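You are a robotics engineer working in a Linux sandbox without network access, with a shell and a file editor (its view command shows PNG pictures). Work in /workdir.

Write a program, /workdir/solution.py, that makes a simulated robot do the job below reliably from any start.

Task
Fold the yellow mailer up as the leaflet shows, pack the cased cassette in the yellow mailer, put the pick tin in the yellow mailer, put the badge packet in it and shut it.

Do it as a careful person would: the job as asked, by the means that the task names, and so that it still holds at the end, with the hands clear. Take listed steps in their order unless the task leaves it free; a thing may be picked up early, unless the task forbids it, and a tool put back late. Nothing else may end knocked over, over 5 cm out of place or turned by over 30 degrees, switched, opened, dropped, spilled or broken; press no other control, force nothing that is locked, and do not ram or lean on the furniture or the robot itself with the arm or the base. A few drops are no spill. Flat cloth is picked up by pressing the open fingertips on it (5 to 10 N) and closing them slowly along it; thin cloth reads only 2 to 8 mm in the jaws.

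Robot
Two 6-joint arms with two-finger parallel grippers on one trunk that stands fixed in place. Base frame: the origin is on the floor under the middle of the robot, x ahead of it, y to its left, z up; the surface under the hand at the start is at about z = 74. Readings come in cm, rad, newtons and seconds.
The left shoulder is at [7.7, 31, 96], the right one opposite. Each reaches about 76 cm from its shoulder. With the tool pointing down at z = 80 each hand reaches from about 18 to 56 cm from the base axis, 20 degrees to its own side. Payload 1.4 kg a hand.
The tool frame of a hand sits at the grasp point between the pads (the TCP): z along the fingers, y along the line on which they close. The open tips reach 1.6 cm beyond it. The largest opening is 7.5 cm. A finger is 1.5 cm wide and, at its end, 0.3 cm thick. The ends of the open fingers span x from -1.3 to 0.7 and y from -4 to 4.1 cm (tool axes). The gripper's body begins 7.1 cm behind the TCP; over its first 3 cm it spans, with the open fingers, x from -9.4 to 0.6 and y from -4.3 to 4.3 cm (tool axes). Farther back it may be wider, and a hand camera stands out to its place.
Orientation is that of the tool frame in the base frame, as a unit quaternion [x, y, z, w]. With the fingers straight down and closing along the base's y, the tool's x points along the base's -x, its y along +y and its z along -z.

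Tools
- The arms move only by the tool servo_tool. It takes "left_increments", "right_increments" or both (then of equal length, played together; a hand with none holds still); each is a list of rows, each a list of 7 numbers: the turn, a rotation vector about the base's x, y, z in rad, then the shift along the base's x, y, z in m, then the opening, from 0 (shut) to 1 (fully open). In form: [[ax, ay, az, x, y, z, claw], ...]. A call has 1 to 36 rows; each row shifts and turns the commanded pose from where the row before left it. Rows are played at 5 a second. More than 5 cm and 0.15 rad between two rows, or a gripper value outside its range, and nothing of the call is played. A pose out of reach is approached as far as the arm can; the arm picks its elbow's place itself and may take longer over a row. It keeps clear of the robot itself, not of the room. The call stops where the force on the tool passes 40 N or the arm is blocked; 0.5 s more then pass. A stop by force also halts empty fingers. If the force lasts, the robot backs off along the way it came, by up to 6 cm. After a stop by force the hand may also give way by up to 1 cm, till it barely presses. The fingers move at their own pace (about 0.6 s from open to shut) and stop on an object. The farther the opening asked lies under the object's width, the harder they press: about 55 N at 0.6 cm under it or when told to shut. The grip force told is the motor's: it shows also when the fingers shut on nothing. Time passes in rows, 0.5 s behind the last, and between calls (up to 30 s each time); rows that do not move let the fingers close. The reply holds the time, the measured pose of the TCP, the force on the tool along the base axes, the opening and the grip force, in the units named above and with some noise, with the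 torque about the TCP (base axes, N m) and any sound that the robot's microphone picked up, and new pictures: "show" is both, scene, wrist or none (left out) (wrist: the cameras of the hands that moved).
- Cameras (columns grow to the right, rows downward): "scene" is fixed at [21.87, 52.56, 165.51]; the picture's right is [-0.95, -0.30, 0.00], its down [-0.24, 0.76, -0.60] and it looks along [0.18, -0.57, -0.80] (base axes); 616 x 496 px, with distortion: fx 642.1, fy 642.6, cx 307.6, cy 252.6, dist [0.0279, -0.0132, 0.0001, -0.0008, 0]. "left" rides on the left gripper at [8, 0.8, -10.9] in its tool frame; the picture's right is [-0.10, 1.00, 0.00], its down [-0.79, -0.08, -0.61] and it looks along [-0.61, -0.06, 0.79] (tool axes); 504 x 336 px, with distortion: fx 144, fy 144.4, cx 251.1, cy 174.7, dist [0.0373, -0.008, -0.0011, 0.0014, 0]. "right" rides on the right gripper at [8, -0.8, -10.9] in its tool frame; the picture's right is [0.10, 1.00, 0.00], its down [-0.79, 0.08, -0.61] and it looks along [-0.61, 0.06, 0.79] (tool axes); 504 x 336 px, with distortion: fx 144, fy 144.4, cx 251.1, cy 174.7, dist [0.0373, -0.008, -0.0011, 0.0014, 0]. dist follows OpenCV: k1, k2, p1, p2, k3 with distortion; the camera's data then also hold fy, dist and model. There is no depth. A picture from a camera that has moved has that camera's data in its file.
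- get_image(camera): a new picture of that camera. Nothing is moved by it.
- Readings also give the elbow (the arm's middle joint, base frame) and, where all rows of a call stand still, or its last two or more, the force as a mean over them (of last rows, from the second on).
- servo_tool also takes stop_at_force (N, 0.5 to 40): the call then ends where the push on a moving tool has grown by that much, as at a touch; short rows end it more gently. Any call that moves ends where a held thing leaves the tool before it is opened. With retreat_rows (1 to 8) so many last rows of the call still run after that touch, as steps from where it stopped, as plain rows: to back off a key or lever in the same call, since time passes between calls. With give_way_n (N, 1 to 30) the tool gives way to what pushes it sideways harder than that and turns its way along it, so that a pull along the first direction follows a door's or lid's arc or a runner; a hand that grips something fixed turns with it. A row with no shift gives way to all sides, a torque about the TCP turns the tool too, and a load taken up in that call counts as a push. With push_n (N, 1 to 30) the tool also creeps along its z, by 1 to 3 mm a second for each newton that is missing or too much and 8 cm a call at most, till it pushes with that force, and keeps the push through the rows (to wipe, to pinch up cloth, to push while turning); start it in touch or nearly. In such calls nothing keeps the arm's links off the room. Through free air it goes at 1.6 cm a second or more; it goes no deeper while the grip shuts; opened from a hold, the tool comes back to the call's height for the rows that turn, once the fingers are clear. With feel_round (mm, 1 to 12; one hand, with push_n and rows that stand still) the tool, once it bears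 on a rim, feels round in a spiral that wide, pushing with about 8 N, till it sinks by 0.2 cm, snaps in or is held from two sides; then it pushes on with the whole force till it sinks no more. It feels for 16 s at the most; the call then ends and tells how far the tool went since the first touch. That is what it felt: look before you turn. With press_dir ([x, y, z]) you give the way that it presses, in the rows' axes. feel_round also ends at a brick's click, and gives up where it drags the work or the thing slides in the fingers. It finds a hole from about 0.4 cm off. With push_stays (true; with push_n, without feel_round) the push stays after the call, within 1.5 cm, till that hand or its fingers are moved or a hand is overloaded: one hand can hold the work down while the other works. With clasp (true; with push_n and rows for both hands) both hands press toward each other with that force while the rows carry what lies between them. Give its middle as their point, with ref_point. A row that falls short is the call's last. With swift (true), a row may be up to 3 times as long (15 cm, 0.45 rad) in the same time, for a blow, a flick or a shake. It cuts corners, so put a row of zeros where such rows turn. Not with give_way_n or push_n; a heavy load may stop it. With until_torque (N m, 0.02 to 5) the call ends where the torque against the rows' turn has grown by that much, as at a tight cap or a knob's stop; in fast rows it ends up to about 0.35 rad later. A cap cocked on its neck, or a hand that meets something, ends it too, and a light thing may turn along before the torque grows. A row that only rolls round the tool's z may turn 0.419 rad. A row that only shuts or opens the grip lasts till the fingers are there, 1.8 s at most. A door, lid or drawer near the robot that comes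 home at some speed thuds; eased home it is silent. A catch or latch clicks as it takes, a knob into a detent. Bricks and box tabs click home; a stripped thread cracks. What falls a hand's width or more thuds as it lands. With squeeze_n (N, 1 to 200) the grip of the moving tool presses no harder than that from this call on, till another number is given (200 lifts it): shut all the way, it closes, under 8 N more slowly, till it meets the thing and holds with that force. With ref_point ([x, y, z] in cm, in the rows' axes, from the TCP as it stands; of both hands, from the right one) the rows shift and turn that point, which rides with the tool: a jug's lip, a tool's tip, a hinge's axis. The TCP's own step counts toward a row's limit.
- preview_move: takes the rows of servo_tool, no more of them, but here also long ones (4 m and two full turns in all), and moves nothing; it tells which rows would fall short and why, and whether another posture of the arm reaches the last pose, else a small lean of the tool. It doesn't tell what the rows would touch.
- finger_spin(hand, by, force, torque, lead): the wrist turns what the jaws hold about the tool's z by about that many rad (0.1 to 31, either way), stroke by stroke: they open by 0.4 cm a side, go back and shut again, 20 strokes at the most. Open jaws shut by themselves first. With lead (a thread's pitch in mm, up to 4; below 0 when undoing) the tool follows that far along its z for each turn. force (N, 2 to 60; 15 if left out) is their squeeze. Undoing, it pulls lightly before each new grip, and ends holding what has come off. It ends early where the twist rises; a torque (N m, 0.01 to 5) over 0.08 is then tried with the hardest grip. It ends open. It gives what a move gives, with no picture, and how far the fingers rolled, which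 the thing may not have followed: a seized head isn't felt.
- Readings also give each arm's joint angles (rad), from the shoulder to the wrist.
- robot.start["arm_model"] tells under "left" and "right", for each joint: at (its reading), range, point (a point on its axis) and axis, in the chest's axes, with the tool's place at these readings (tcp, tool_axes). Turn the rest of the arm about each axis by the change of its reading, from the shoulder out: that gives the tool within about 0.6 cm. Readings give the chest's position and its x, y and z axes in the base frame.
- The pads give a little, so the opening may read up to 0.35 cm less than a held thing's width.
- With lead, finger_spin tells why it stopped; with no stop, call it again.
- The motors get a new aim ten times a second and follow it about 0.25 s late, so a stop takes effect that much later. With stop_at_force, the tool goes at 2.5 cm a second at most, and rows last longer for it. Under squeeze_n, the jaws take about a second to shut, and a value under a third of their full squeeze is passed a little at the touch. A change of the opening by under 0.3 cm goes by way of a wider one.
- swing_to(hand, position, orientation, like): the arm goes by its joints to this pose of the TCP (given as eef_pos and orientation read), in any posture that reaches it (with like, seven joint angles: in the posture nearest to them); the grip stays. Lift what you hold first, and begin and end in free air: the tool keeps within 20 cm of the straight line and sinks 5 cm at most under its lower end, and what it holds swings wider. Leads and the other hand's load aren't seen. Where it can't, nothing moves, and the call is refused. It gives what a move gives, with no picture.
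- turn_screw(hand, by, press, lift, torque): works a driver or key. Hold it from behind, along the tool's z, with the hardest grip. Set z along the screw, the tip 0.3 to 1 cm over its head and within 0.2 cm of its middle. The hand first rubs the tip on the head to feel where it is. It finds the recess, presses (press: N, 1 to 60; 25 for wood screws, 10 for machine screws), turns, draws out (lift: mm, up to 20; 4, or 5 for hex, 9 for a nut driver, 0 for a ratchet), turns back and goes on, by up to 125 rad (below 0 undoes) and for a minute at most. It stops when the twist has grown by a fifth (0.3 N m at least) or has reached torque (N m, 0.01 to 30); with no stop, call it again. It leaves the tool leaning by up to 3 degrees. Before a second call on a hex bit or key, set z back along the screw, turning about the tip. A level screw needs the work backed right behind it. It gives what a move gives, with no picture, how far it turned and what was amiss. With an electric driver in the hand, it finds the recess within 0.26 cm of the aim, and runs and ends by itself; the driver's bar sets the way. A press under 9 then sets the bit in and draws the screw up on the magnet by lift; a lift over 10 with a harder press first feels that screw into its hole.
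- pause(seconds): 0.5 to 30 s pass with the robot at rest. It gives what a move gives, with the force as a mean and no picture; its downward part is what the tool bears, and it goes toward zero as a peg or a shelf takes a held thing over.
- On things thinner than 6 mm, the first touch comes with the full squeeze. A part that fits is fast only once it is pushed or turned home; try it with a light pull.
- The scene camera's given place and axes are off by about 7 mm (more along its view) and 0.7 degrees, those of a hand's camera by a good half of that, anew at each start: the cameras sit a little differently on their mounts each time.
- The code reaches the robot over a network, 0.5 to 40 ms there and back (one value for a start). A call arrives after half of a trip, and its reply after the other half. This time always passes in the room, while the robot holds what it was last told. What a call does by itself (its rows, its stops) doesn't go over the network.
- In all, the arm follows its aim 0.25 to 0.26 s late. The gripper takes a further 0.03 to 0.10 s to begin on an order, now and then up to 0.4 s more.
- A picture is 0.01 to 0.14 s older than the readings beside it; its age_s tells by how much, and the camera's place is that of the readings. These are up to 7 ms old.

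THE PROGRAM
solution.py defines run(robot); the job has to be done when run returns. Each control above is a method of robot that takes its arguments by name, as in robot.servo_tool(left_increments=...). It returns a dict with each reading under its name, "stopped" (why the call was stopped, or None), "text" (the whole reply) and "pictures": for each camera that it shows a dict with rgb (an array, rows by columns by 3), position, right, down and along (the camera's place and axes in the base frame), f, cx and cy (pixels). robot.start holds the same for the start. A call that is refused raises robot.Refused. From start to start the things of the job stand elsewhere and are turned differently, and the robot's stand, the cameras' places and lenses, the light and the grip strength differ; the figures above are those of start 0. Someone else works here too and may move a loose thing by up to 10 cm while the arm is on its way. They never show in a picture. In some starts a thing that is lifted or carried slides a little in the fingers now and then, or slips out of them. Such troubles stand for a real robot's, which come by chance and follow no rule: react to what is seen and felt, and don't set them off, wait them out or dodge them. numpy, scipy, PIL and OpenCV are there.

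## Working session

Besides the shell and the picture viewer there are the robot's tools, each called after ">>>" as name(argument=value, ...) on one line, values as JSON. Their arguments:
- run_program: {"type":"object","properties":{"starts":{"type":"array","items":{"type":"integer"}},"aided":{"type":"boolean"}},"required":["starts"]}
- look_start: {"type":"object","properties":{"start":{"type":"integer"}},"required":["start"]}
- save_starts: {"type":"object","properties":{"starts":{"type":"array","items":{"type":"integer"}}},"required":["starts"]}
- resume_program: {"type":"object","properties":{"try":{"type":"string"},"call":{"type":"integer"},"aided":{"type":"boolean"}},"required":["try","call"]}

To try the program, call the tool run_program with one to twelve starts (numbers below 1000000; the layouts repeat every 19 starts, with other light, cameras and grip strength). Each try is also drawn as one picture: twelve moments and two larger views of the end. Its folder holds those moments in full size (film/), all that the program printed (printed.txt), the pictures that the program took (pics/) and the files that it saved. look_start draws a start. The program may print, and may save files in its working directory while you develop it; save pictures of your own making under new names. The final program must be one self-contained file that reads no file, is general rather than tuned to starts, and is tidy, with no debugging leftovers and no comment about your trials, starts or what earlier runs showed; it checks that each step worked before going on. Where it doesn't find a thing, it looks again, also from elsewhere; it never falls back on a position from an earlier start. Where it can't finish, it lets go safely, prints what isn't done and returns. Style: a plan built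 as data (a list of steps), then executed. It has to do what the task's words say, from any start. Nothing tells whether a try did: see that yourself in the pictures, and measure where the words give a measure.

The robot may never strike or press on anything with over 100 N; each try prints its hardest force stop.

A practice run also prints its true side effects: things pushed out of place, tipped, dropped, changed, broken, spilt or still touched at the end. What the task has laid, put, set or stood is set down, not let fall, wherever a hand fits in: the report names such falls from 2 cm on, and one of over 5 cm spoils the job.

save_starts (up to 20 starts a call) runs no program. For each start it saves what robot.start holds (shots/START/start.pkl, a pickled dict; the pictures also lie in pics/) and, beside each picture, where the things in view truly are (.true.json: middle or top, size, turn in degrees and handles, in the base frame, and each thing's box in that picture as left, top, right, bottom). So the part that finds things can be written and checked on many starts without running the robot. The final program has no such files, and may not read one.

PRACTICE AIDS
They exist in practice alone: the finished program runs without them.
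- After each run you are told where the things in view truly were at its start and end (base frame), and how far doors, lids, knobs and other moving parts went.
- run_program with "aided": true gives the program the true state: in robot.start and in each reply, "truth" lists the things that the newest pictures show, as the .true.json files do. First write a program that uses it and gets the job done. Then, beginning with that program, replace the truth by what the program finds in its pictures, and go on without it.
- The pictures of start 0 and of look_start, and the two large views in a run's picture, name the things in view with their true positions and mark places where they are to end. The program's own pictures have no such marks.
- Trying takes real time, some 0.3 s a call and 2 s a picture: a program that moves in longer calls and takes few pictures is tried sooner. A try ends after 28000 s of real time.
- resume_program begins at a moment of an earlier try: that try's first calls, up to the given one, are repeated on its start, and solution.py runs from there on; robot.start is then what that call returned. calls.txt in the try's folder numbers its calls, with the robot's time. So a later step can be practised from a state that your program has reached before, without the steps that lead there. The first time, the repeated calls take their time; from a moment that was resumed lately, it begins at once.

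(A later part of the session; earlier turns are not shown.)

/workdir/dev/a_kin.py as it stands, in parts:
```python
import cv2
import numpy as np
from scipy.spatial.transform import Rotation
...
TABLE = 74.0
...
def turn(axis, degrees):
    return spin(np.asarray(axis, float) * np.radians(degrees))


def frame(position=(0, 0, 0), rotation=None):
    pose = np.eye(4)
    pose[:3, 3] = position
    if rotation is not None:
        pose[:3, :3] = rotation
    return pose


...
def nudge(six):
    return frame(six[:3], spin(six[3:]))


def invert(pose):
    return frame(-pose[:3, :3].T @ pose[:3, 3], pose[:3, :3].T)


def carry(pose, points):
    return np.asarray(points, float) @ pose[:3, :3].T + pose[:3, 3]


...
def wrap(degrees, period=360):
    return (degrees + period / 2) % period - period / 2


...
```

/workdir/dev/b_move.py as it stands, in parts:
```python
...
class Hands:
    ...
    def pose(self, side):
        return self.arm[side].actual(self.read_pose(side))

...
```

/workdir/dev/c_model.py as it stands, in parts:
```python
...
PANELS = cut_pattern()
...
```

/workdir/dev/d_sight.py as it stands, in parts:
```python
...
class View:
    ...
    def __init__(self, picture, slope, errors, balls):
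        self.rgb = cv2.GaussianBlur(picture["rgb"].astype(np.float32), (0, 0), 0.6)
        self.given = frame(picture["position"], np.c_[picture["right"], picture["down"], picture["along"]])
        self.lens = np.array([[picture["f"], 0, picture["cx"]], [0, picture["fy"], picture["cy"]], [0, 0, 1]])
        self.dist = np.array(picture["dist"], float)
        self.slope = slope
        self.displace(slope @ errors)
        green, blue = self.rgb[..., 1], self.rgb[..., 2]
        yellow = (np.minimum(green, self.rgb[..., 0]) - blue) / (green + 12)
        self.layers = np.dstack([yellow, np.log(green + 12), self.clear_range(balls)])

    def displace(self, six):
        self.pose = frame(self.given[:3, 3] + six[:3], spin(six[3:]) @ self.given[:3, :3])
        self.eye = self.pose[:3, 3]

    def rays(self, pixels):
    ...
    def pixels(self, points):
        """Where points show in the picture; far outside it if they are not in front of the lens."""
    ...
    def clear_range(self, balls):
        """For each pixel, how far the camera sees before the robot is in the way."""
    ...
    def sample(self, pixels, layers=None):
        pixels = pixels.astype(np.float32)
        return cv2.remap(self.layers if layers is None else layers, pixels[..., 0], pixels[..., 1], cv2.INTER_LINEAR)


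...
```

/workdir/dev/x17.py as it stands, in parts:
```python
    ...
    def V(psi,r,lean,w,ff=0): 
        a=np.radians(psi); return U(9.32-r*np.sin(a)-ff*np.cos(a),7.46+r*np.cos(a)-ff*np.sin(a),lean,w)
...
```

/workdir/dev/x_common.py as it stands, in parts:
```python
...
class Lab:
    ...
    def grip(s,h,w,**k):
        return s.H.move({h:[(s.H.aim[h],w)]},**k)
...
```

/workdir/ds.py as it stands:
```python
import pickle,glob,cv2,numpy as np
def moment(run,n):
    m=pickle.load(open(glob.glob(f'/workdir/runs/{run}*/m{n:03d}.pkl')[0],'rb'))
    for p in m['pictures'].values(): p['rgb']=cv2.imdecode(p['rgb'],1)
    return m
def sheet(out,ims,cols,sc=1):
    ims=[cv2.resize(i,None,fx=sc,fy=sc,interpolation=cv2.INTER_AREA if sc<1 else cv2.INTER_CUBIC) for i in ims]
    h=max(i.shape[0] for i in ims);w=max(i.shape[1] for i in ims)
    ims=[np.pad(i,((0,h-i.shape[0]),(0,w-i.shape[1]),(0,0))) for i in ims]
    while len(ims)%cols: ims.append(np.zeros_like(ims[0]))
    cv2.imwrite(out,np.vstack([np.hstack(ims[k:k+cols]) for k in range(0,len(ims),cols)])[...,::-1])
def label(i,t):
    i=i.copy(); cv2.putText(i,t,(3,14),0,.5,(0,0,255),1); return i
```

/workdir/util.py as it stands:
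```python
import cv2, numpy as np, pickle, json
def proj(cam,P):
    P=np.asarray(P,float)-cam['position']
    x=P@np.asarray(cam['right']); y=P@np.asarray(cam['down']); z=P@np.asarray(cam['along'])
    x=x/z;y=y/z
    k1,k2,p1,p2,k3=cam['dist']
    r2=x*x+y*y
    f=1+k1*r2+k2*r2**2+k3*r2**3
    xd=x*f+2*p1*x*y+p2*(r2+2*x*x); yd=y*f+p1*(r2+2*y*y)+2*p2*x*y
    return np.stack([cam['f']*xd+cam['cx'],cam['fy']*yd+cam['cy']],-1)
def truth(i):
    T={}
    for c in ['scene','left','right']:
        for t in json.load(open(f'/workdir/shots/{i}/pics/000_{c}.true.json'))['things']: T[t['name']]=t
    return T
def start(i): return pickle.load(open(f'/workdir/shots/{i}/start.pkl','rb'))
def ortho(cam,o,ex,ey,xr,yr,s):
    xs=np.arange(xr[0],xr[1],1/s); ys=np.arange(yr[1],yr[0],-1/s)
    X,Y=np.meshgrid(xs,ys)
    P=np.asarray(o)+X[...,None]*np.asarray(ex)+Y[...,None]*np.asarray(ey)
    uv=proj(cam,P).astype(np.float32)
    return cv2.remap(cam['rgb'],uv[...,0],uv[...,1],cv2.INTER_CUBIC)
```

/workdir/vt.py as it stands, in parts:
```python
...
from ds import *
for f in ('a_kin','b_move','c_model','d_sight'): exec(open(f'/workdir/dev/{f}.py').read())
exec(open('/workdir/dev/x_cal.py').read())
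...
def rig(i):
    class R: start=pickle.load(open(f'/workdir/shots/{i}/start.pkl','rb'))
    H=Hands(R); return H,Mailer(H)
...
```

View /workdir/v/a.png

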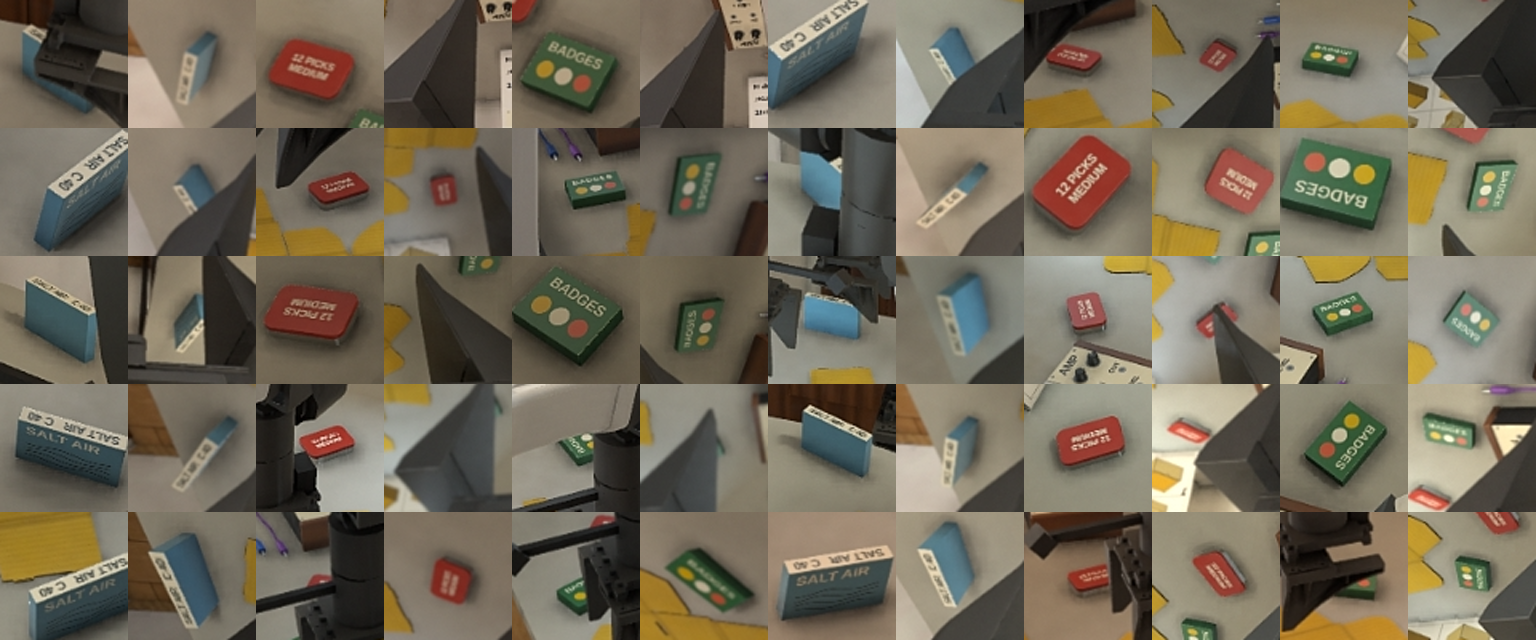

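```bash
cd /workdir; cat > dev/e_items.py <<'E'


# ---------------------------------------------------------------- finding the things to pack

class Item:
    """A box-shaped thing of one colour. Its frame is at its middle, with x along it and y across the grip."""

    SLIDING, IN_HAND = [0, 1, 5], [0, 2, 4]

    def __init__(self, name, side, sizes, hue, coloured):
        self.name, self.side, self.sizes, self.hue, self.coloured = name, side, sizes, hue, coloured
        self.size, self.pose = np.array(sizes[0]), None

    def mask(self, view):
        hue, saturation, value = np.moveaxis(view.hsv, 2, 0)
        centre, width, vivid = self.hue
        return (abs(wrap(hue - centre)) < width) & (saturation > vivid) & (value > 0.16)

    def evidence(self, view, mask, centre):
        """Rays through the unhidden pixels round a place, and which of these pixels have the item's colour."""
        distance = np.linalg.norm(centre - view.eye)
        corners = view.pixels(centre + 0.62 * self.size[0] * np.array(list(product((-1, 1), repeat=3))))
        corners = corners[corners[:, 0] > -5e3]
        if len(corners) < 4:
            return np.zeros((0, 3)), np.zeros(0, bool)
        low, high = (np.clip(edge, 0, mask.shape[::-1]).astype(int) for edge in (corners.min(0), corners.max(0)))
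        stride = 1 + int(np.sqrt(np.prod(high - low) / 6000))
        rows, columns = np.mgrid[low[1]:high[1]:stride, low[0]:high[0]:stride].reshape(2, -1)
        shown = (view.layers[rows, columns, 2] > distance + 3) | mask[rows, columns]
        rows, columns = rows[shown], columns[shown]
        rays = view.rays(np.c_[columns, rows]) if len(rows) else np.zeros((0, 3))
        near = np.linalg.norm(np.cross(rays, centre - view.eye), axis=1) < 0.5 * self.size[0] + 3.5
        return rays[near], mask[rows, columns][near]

    def overlap(self, pose, samples):
        """Intersection over union of the item's silhouettes and its colour, and the most of it that any view shows."""
        high = self.size / 2
        low = np.r_[-high[:2], high[2] - min(self.coloured, self.size[2])]
        shared, total, most = 0.0, 0.0, 0.0
        for eye, rays, coloured in samples:
            origin, local = carry(invert(pose), eye), rays @ pose[:3, :3] + 1e-9
            a, b = (low - origin) / local, (high - origin) / local
            enter = np.minimum(a, b)
            hit = enter.max(1) < np.maximum(a, b).min(1)
            counted = ~(hit & (enter.argmax(1) == 2) & (self.size[2] > self.size[1]))
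            shared += np.sum(hit & coloured & counted)
            total += np.sum((hit | coloured) & counted)
            most = max(most, hit.sum())
        return shared / (total + 40)

    def fit(self, views, pose, freedoms, turns=(0,)):
        """Shifts and turns a pose till the silhouettes match; returns the match and the pose."""
        samples = [(view.eye, *self.evidence(view, self.mask(view), pose[:3, 3])) for view in views]
        moves = np.r_[np.eye(6)[freedoms], -np.eye(6)[freedoms]] * [1, 1, 1, 0.2, 0.2, 0.2]
        results = []
        for angle in turns:
            best = pose @ frame(rotation=turn(Z, angle))
            match, step = self.overlap(best, samples), 1.0
            while step > 0.06:
                trials = [best @ nudge(step * move) for move in moves]
                matches = [self.overlap(trial, samples) for trial in trials]
                if max(matches) > match:
                    match, best = max(matches), trials[np.argmax(matches)]
                else:
                    step /= 2
            results.append((match, best))
        return max(results, key=lambda result: result[0])

    def search(self, views):
        """Looks all over the table for the item, resting any way it can; keeps the pose if the match is good."""
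        best = (0.0, None, self.size)
        for size in self.sizes:
            self.size, places = np.array(size), []
            for view in views:
                _, _, stats, centres = cv2.connectedComponentsWithStats(self.mask(view).astype(np.uint8))
                for area, ray in zip(stats[1:, 4], view.rays(centres)[1:]):
                    distance = (TABLE + size[2] / 2 - view.eye[2]) / min(ray[2], -1e-3)
                    place = view.eye + distance * ray
                    extent = area * (distance / view.lens[0, 0]) ** 2 * (ray @ view.pose[:3, 2]) ** 3
                    if area > 25 and 3 < extent < 130 and 12 < place[0] < 85 and abs(place[1]) < 60:
                        places.append((extent, place))
            tried = []
            for _, place in sorted(places, key=lambda entry: -entry[0]):
                if len(tried) < 4 and all(np.linalg.norm(place - other) > 3 for other in tried):
                    tried.append(place)
                    found = (*self.fit(views, frame(place), self.SLIDING, (0, 60, 120)), self.size)
                    best = max(best, found, key=lambda entry: entry[0])
        match, self.pose, self.size = best
        return match


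def things_to_pack():
    return [Item("cased cassette", "right", [(10.9, 1.7, 6.9), (10.9, 6.9, 1.7)], (200, 22, 0.25), 7),
            Item("pick tin", "left", [(7.1, 4.7, 1.6)], (0, 11, 0.42), 0.6),
            Item("badge packet", "left", [(7.0, 5.0, 1.6)], (140, 38, 0.25), 7)]
E
python3 - <<'E'
s=open('/workdir/dev/d_sight.py').read()
s=s.replace('''        self.layers = np.dstack([yellow, np.log(green + 12), self.clear_range(balls)])
''','''        self.layers = np.dstack([yellow, np.log(green + 12), self.clear_range(balls)])
        some = self.rgb[::6, ::6].reshape(-1, 3)
        grey = some[(some.min(1) > 0.62 * some.max(1)) & (some.min(1) > 50) & (some.max(1) < 245)]
        white = np.median(np.r_[grey / grey[:, 1:2], np.ones((20, 3))], 0)
        self.hsv = cv2.cvtColor((self.rgb / white / 255).astype(np.float32), cv2.COLOR_RGB2HSV)
''')
open('/workdir/dev/d_sight.py','w').write(s)
s=open('/workdir/dev/a_kin.py').read()
s=s.replace("import cv2\n","from itertools import product\n\nimport cv2\n",1)
open('/workdir/dev/a_kin.py','w').write(s)
s=open('/workdir/vt.py').read()
s=s.replace("'d_sight')","'d_sight','e_items')")
open('/workdir/vt.py','w').write(s)
E
cat > t6.py <<'E'
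exec(open('vt.py').read())
from util import truth
for i in range(19):
    H,m=rig(i); tr=truth(i); V=[m.view(c,p) for c,p in H.reading['pictures'].items()]
    m.search(V); m.fit(V,(4,3,2.5,2,1.5,1,.7,.5,.4,.3),(3,3,.03,.1,.1,6),dict.fromkeys(PANELS,.2),learn=True); o=f'{i:2d}'; t0=time.time()
    for it in things_to_pack():
        s=it.search(V); t=tr.get(it.name)
        if it.pose is None or t is None: o+=f' | {s:.2f} none {t is None}'; continue
        e=it.pose[:3,3]-t['centre']; a=wrap(np.degrees(np.arctan2(it.pose[1,0],it.pose[0,0]))-t['yaw'],180)
        o+=f' | {s:.2f} {e[0]:5.1f} {e[1]:5.1f} {a:4.0f} {it.size[2]}'
    print(o,f'{time.time()-t0:.1f}s')
E
python3 t6.py
```

```text
 0 | 0.56   1.3   0.1   -1 6.9 | 0.75   1.3  -0.1   -1 1.6 | 0.36   1.1   0.1   -0 1.6 1.4s
 1 | 0.90   0.9  -0.4   -1 6.9 | 0.18   0.9  -0.7   -2 1.6 | 0.48   1.0  -0.7   -0 1.6 2.9s
 2 | 0.93   0.8   0.4    0 6.9 | 0.67   0.6   0.6    0 1.6 | 0.47   0.7   0.3    6 1.6 2.0s
 3 | 0.81   0.7  -0.5   -0 6.9 | 0.57   0.4  -0.2   -1 1.6 | 0.31   0.4  -0.4    3 1.6 2.2s
 4 | 0.86   0.9  -0.2   -0 6.9 | 0.71   1.0  -0.1    2 1.6 | 0.32   1.0  -0.1   -6 1.6 2.1s
 5 | 0.89   0.2  -0.3   -0 6.9 | 0.55   0.8  -0.3   -0 1.6 | 0.35   1.4   1.5   89 1.6 2.1s
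 6 | 0.84   0.7  -0.1    1 6.9 | 0.64   1.0   0.1   -0 1.6 | 0.37   1.1  -0.0   -2 1.6 1.6s
 7 | 0.83   0.7  -0.6   -2 6.9 | 0.76   1.3  -0.6   -1 1.6 | 0.30   1.2  -0.4    3 1.6 2.4s
 8 | 0.86  -0.6   0.4   -0 6.9 | 0.64   0.2  -0.2    0 1.6 | 0.37   0.1  -0.2   -5 1.6 1.5s
 9 | 0.86   0.8   0.6   -1 6.9 | 0.60   0.5   0.9   -4 1.6 | 0.19  -0.2  -0.4    6 1.6 1.9s
10 | 0.91   0.0  -0.4    1 6.9 | 0.30   0.6  -0.2   -3 1.6 | 0.30   0.3  -0.5    2 1.6 4.6s
11 | 0.88   1.1   0.4    1 6.9 | 0.52   1.1   0.2   -0 1.6 | 0.49   1.1   0.3    0 1.6 2.7s
12 | 0.85   0.7  -1.1   -1 6.9 | 0.65   1.0  -0.5   -6 1.6 | 0.51   1.0  -0.4   -3 1.6 3.4s
13 | 0.94   0.6  -0.1   -2 6.9 | 0.68   0.8   0.1    0 1.6 | 0.55   0.5   0.2    2 1.6 1.8s
14 | 0.80   0.3  -0.1   -2 6.9 | 0.67   0.6  -0.3   -1 1.6 | 0.25  -0.6  -0.7   84 1.6 2.0s
15 | 0.88   0.5  -0.6   -1 6.9 | 0.65   1.0  -0.6    0 1.6 | 0.63   0.9  -0.6   -2 1.6 2.3s
16 | 0.80   0.1  -1.4    0 6.9 | 0.59  -0.3  -1.1    2 1.6 | 0.51  -0.1  -1.5   -4 1.6 2.5s
17 | 0.96  -0.4   0.5   -2 6.9 | 0.73  -0.2   0.6   -2 1.6 | 0.46   0.1   0.5   -1 1.6 1.6s
18 | 0.81   0.5   0.2    4 6.9 | 0.71   0.5   0.1    1 1.6 | 0.38   0.5   0.5   -2 1.6 3.1s
```

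```bash
cd /workdir; cat > t5.py <<'E'
exec(open('vt.py').read())
from util import truth
ims=[]; I=things_to_pack()
for i in (1,3,5,9,10,14,0,4):
    H,m=rig(i); tr=truth(i)
    for it in I[1:]:
        for c in ('scene','left'):
            v=m.view(c,H.reading['pictures'][c]); im=H.reading['pictures'][c]['rgb']; k=np.dstack([it.mask(v).astype(np.uint8)*255]*3)
            u=v.pixels(np.array(tr[it.name]['centre'])).astype(int)
            for a in (im,k):
                q=np.pad(a,((40,40),(40,40),(0,0)))[max(u[1],0):max(u[1],0)+80,max(u[0],0):max(u[0],0)+80]
                ims.append(q if q.shape==(80,80,3) and u.min()>0 else np.zeros((80,80,3),np.uint8))
            if it is I[2] and u.min()>0:
                p=v.hsv[u[1]-8:u[1]+8,u[0]-8:u[0]+8].reshape(-1,3); p=p[(p[:,0]>70)&(p[:,0]<190)]
                if len(p): print(i,c,np.median(p,0))
sheet('v/a.png',ims,16,1.2)
E
python3 t5.py
```

```text
1 scene [130.15   0.34   0.35]
1 left [139.87   0.29   0.41]
3 scene [134.48   0.32   0.35]
3 left [146.61   0.18   0.37]
5 scene [132.86   0.29   0.34]
5 left [136.03   0.22   0.36]
9 scene [151.31   0.16   0.36]
9 left [160.29   0.17   0.49]
10 scene [143.91   0.36   0.39]
10 left [180.75   0.23   0.57]
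14 scene [135.15   0.28   0.37]
14 left [138.54   0.02   0.66]
0 scene [125.96   0.2    0.39]
0 left [182.53   0.01   0.22]
4 scene [138.73   0.26   0.35]
4 left [150.19   0.2    0.37]
```

View /workdir/v/a.png

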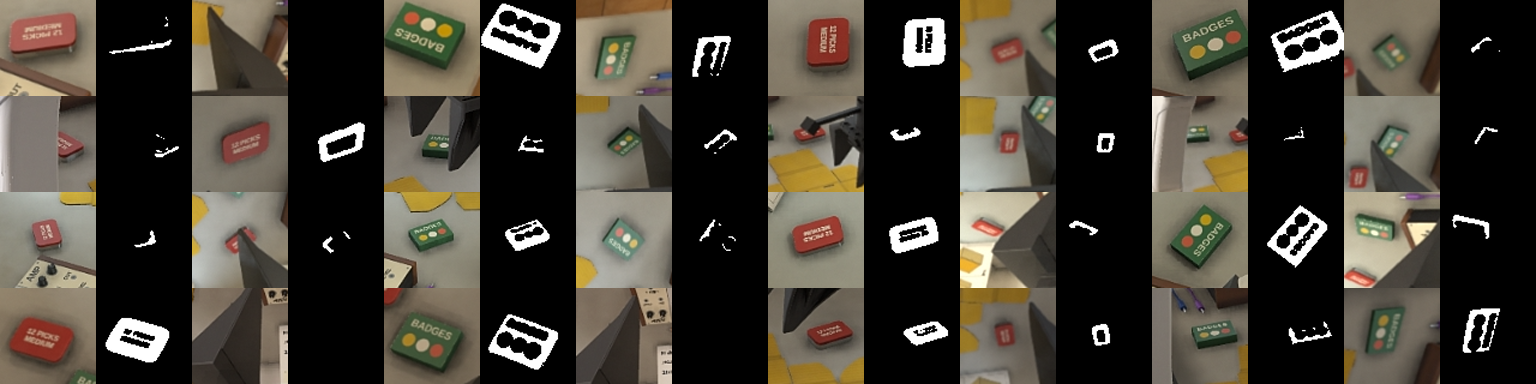

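```bash
cd /workdir; python3 - <<'E'
s=open('dev/e_items.py').read()
old=s[s.index("        return (abs(wrap(hue"):s.index("    def evidence")]
new='''        mask = ((abs(wrap(hue - centre)) < width) & (saturation > vivid) & (value > 0.16)).astype(np.uint8)
        for contour in cv2.findContours(mask, cv2.RETR_EXTERNAL, cv2.CHAIN_APPROX_SIMPLE)[0]:
            cv2.drawContours(mask, [contour], 0, 1, cv2.FILLED)
        return cv2.morphologyEx(mask, cv2.MORPH_CLOSE, np.ones((3, 3), np.uint8)) > 0

'''
s=s.replace(old,new).replace("(200, 22, 0.25)","(200, 22, 0.22)").replace("(0, 11, 0.42)","(-3, 12, 0.27)").replace("(140, 38, 0.25)","(138, 42, 0.13)")
s=s.replace('''        """Intersection over union of the item's silhouettes and its colour, and the most of it that any view shows."""''','''        """Intersection over union of the item's silhouettes and its colour."""''').replace("shared, total, most = 0.0, 0.0, 0.0","shared, total = 0, 0").replace("            most = max(most, hit.sum())\n","")
open('dev/e_items.py','w').write(s)
E
python3 t6.py; python3 t5.py >/dev/null
```

```text
 0 | 0.61   1.2   0.2   -1 6.9 | 0.87   1.3  -0.1   -2 1.6 | 0.76   1.3  -0.1    0 1.6 1.3s
 1 | 0.91   0.9  -0.4   -1 6.9 | 0.83   0.8  -0.6   -0 1.6 | 0.89   0.9  -0.6   -0 1.6 2.9s
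 2 | 0.94   0.8   0.5    1 6.9 | 0.91   0.7   0.6   -3 1.6 | 0.92   0.8   0.4    1 1.6 1.9s
 3 | 0.84   0.7  -0.3    0 6.9 | 0.91   0.3  -0.3    1 1.6 | 0.74   0.3  -0.2    2 1.6 2.0s
 4 | 0.89   0.9  -0.2   -0 6.9 | 0.90   1.0  -0.1    0 1.6 | 0.85   1.0  -0.0    1 1.6 3.4s
 5 | 0.93   0.2  -0.2   -0 6.9 | 0.93   0.6  -0.2   -1 1.6 | 0.87   1.1  -0.1   -5 1.6 1.8s
 6 | 0.84   0.6   0.2    2 6.9 | 0.93   0.9   0.0   -1 1.6 | 0.89   1.1   0.0   -0 1.6 1.7s
 7 | 0.91   0.7  -0.6   -2 6.9 | 0.90   1.2  -0.4   -1 1.6 | 0.85   1.1  -0.5   -1 1.6 2.9s
 8 | 0.88  -0.5   0.2    2 6.9 | 0.83   0.2  -0.2   -1 1.6 | 0.84   0.2  -0.1   -1 1.6 1.9s
 9 | 0.88   0.7   0.6   -1 6.9 | 0.87   0.4   0.9   -0 1.6 | 0.55   0.2   0.7    0 1.6 3.4s
10 | 0.88   0.1  -0.3    2 6.9 | 0.75   0.5  -0.3   -1 1.6 | 0.51   0.4  -0.4    0 1.6 4.3s
11 | 0.81   1.2   0.6    4 6.9 | 0.91   1.1   0.3    0 1.6 | 0.87   1.1   0.4    1 1.6 2.7s
12 | 0.88   0.5  -0.8   -0 6.9 | 0.90   0.9  -0.5   -0 1.6 | 0.78   0.8  -0.6   -1 1.6 3.4s
13 | 0.94   0.6  -0.0    0 6.9 | 0.92   0.8   0.1   -1 1.6 | 0.83   0.8   0.2    1 1.6 1.9s
14 | 0.83   0.3   0.1   -0 6.9 | 0.85   0.6  -0.2   -2 1.6 | 0.49  -2.6  -1.6  -10 1.6 2.0s
15 | 0.90   0.5  -0.6    1 6.9 | 0.89   0.8  -0.6   -2 1.6 | 0.94   1.0  -0.6    1 1.6 2.2s
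16 | 0.86   0.2  -1.4   -1 6.9 | 0.84  -0.3  -1.0   -1 1.6 | 0.76  -0.3  -1.5    1 1.6 3.9s
17 | 0.96  -0.4   0.5   -2 6.9 | 0.90  -0.1   0.7   -2 1.6 | 0.88   0.2   0.6    0 1.6 1.9s
18 | 0.85   0.6   0.3    2 6.9 | 0.90   0.5   0.2   -0 1.6 | 0.78   0.7   0.3    2 1.6 2.3s
```

View /workdir/v/a.png

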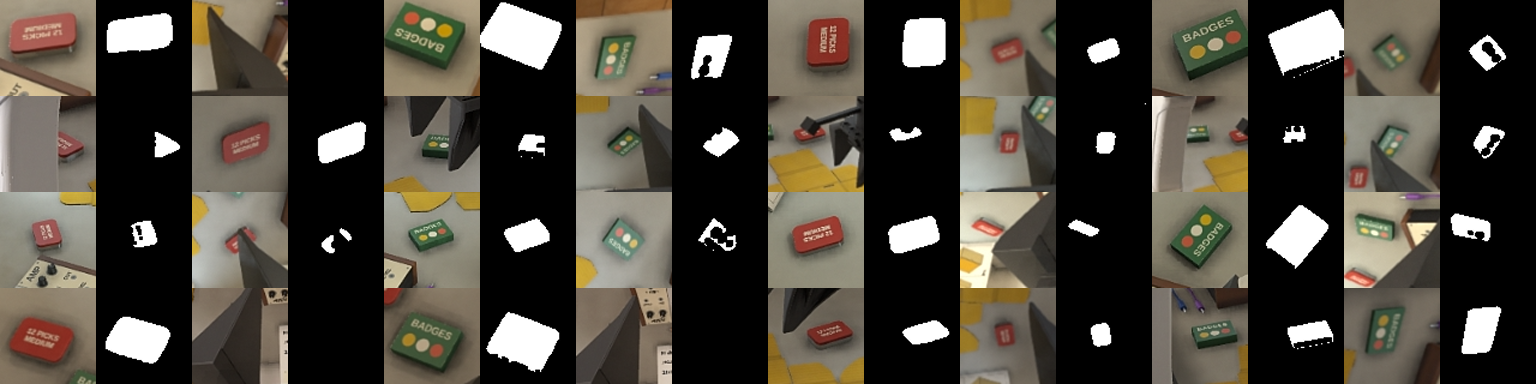

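```bash
cd /workdir; cat > t7.py <<'E'
exec(open('vt.py').read())
from util import truth
ims=[]; S=3.2
def px(p): p=np.asarray(p,float); return np.c_[(55-p[...,1].ravel())*S,(85-p[...,0].ravel())*S].round().astype(np.int32)
def blank(im,T,c):
    for n,(_,_,_,o) in PANELS.items(): cv2.polylines(im,[px(carry(T,np.c_[o,np.zeros(len(o))]))],True,c,1)
def rect(im,c,s,yaw,col,f=True):
    p=px(carry(frame([*c[:2],0],turn(Z,yaw)),[[a*s[0]/2,b*s[1]/2,0] for a,b in((1,1),(1,-1),(-1,-1),(-1,1))]))
    cv2.fillPoly(im,[p],col) if f else cv2.polylines(im,[p],True,col,1)
for i in range(19):
    H,m=rig(i); tr=truth(i); V=[m.view(c,p) for c,p in H.reading['pictures'].items()]
    ys=55-np.arange(int(115*S))/S; xs=85-np.arange(int(78*S))/S
    g=np.dstack([*np.meshgrid(xs,ys,indexing='ij'),np.full((len(xs),len(ys)),TABLE)])
    im=np.zeros(g.shape,np.uint8)
    for v in V[::-1]:
        q=v.pixels(g); ok=v.sample(q)[...,2]>np.linalg.norm(g-v.eye,axis=2); im[ok]=v.sample(q,v.rgb)[ok]
    yc=np.clip(tr['cased cassette']['centre'][1]+34,-8,4)
    for x in (35,39.5): blank(im,frame((x,yc,0),turn(Z,-90)),(0,0,255))
    T=frame((35,yc,0),turn(Z,-90))
    for x0,x1,y0,y1 in ((-28,-12,8,19.5),(-30,-20,-3,4)): rect(im,carry(T,[(x0+x1)/2,(y0+y1)/2,0]),(x1-x0,y1-y0),-90,(255,0,255),False)
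    for n,c in(('cased cassette',(0,200,255)),('pick tin',(255,0,0)),('badge packet',(0,200,0))):
        t=tr[n]; rect(im,t['centre'],(10.9,1.7) if 'cas' in n else t['size'],t['yaw'],c)
    cv2.circle(im,tuple(px([6,30])[0]),int(49*S),(255,255,255),1)
    ims.append(label(im,str(i)))
sheet('v/a.png',ims,4,1)
E
python3 t7.py
```

```text
(no output)
```

View /workdir/v/a.png

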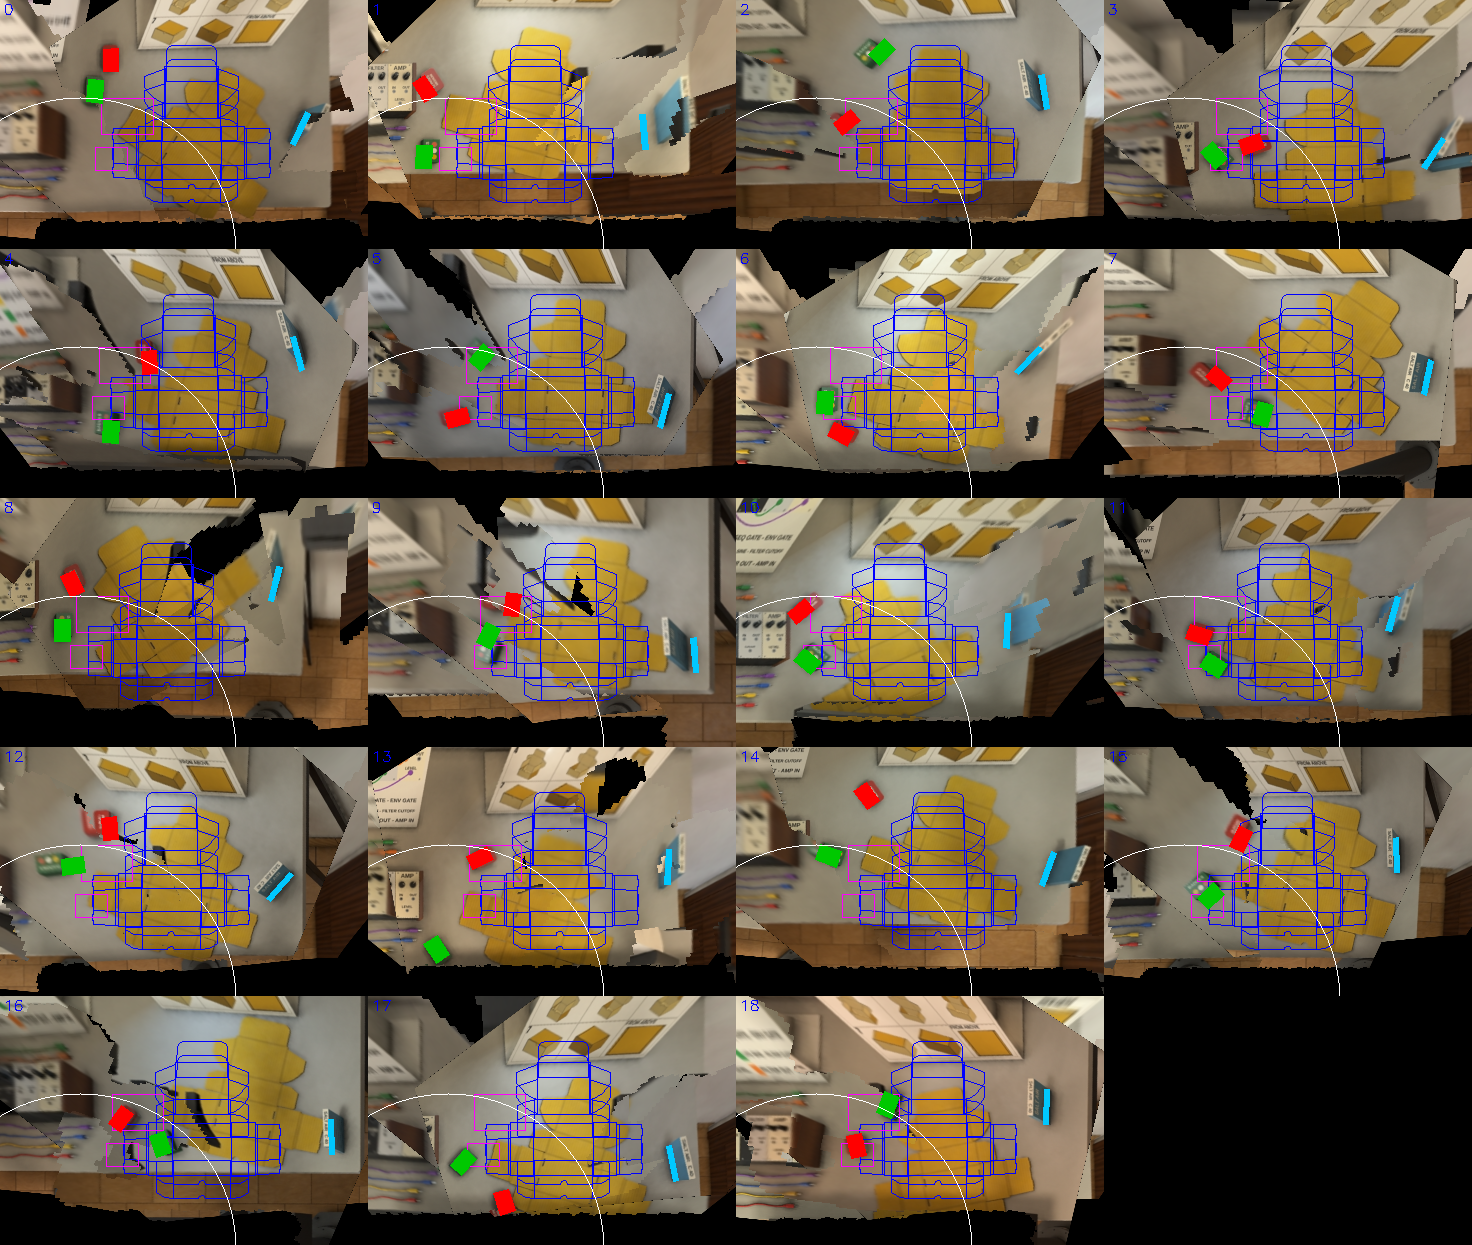

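```bash
cd /workdir; python3 - <<'E'
from util import *
for i in (3,18,6,1):
    tr=truth(i)
    for n,t in tr.items():
        if not n.startswith('yellow mailer') and 'plug' not in n and 'jack' not in n and 'socket' not in n and n not in('cased cassette','pick tin','badge packet'): print(i,{k:v for k,v in t.items() if k in('name','centre','size','yaw','tilt','foot_top_z')})
    print([t['centre'][:2] for n,t in tr.items() if 'plug' in n])
E
python3 - <<'E'
import sys; sys.path.insert(0,'/workdir')
from ds import *
from util import start
sheet('/workdir/v/a.png',[start(i)['pictures']['scene']['rgb'] for i in (3,18,1,16)],2,1)
E
```

```text
[]
18 {'name': 'modular synthesiser', 'centre': [38.3, 51.5, 77.1], 'size': [44.4, 14.1, 6.3], 'yaw': -90.0, 'tilt': 0, 'foot_top_z': [74.0, 80.3]}
[[22.4, 36.8], [25.4, 32.7], [28.4, 31.1], [19.4, 37.1]]
[]
[]
```

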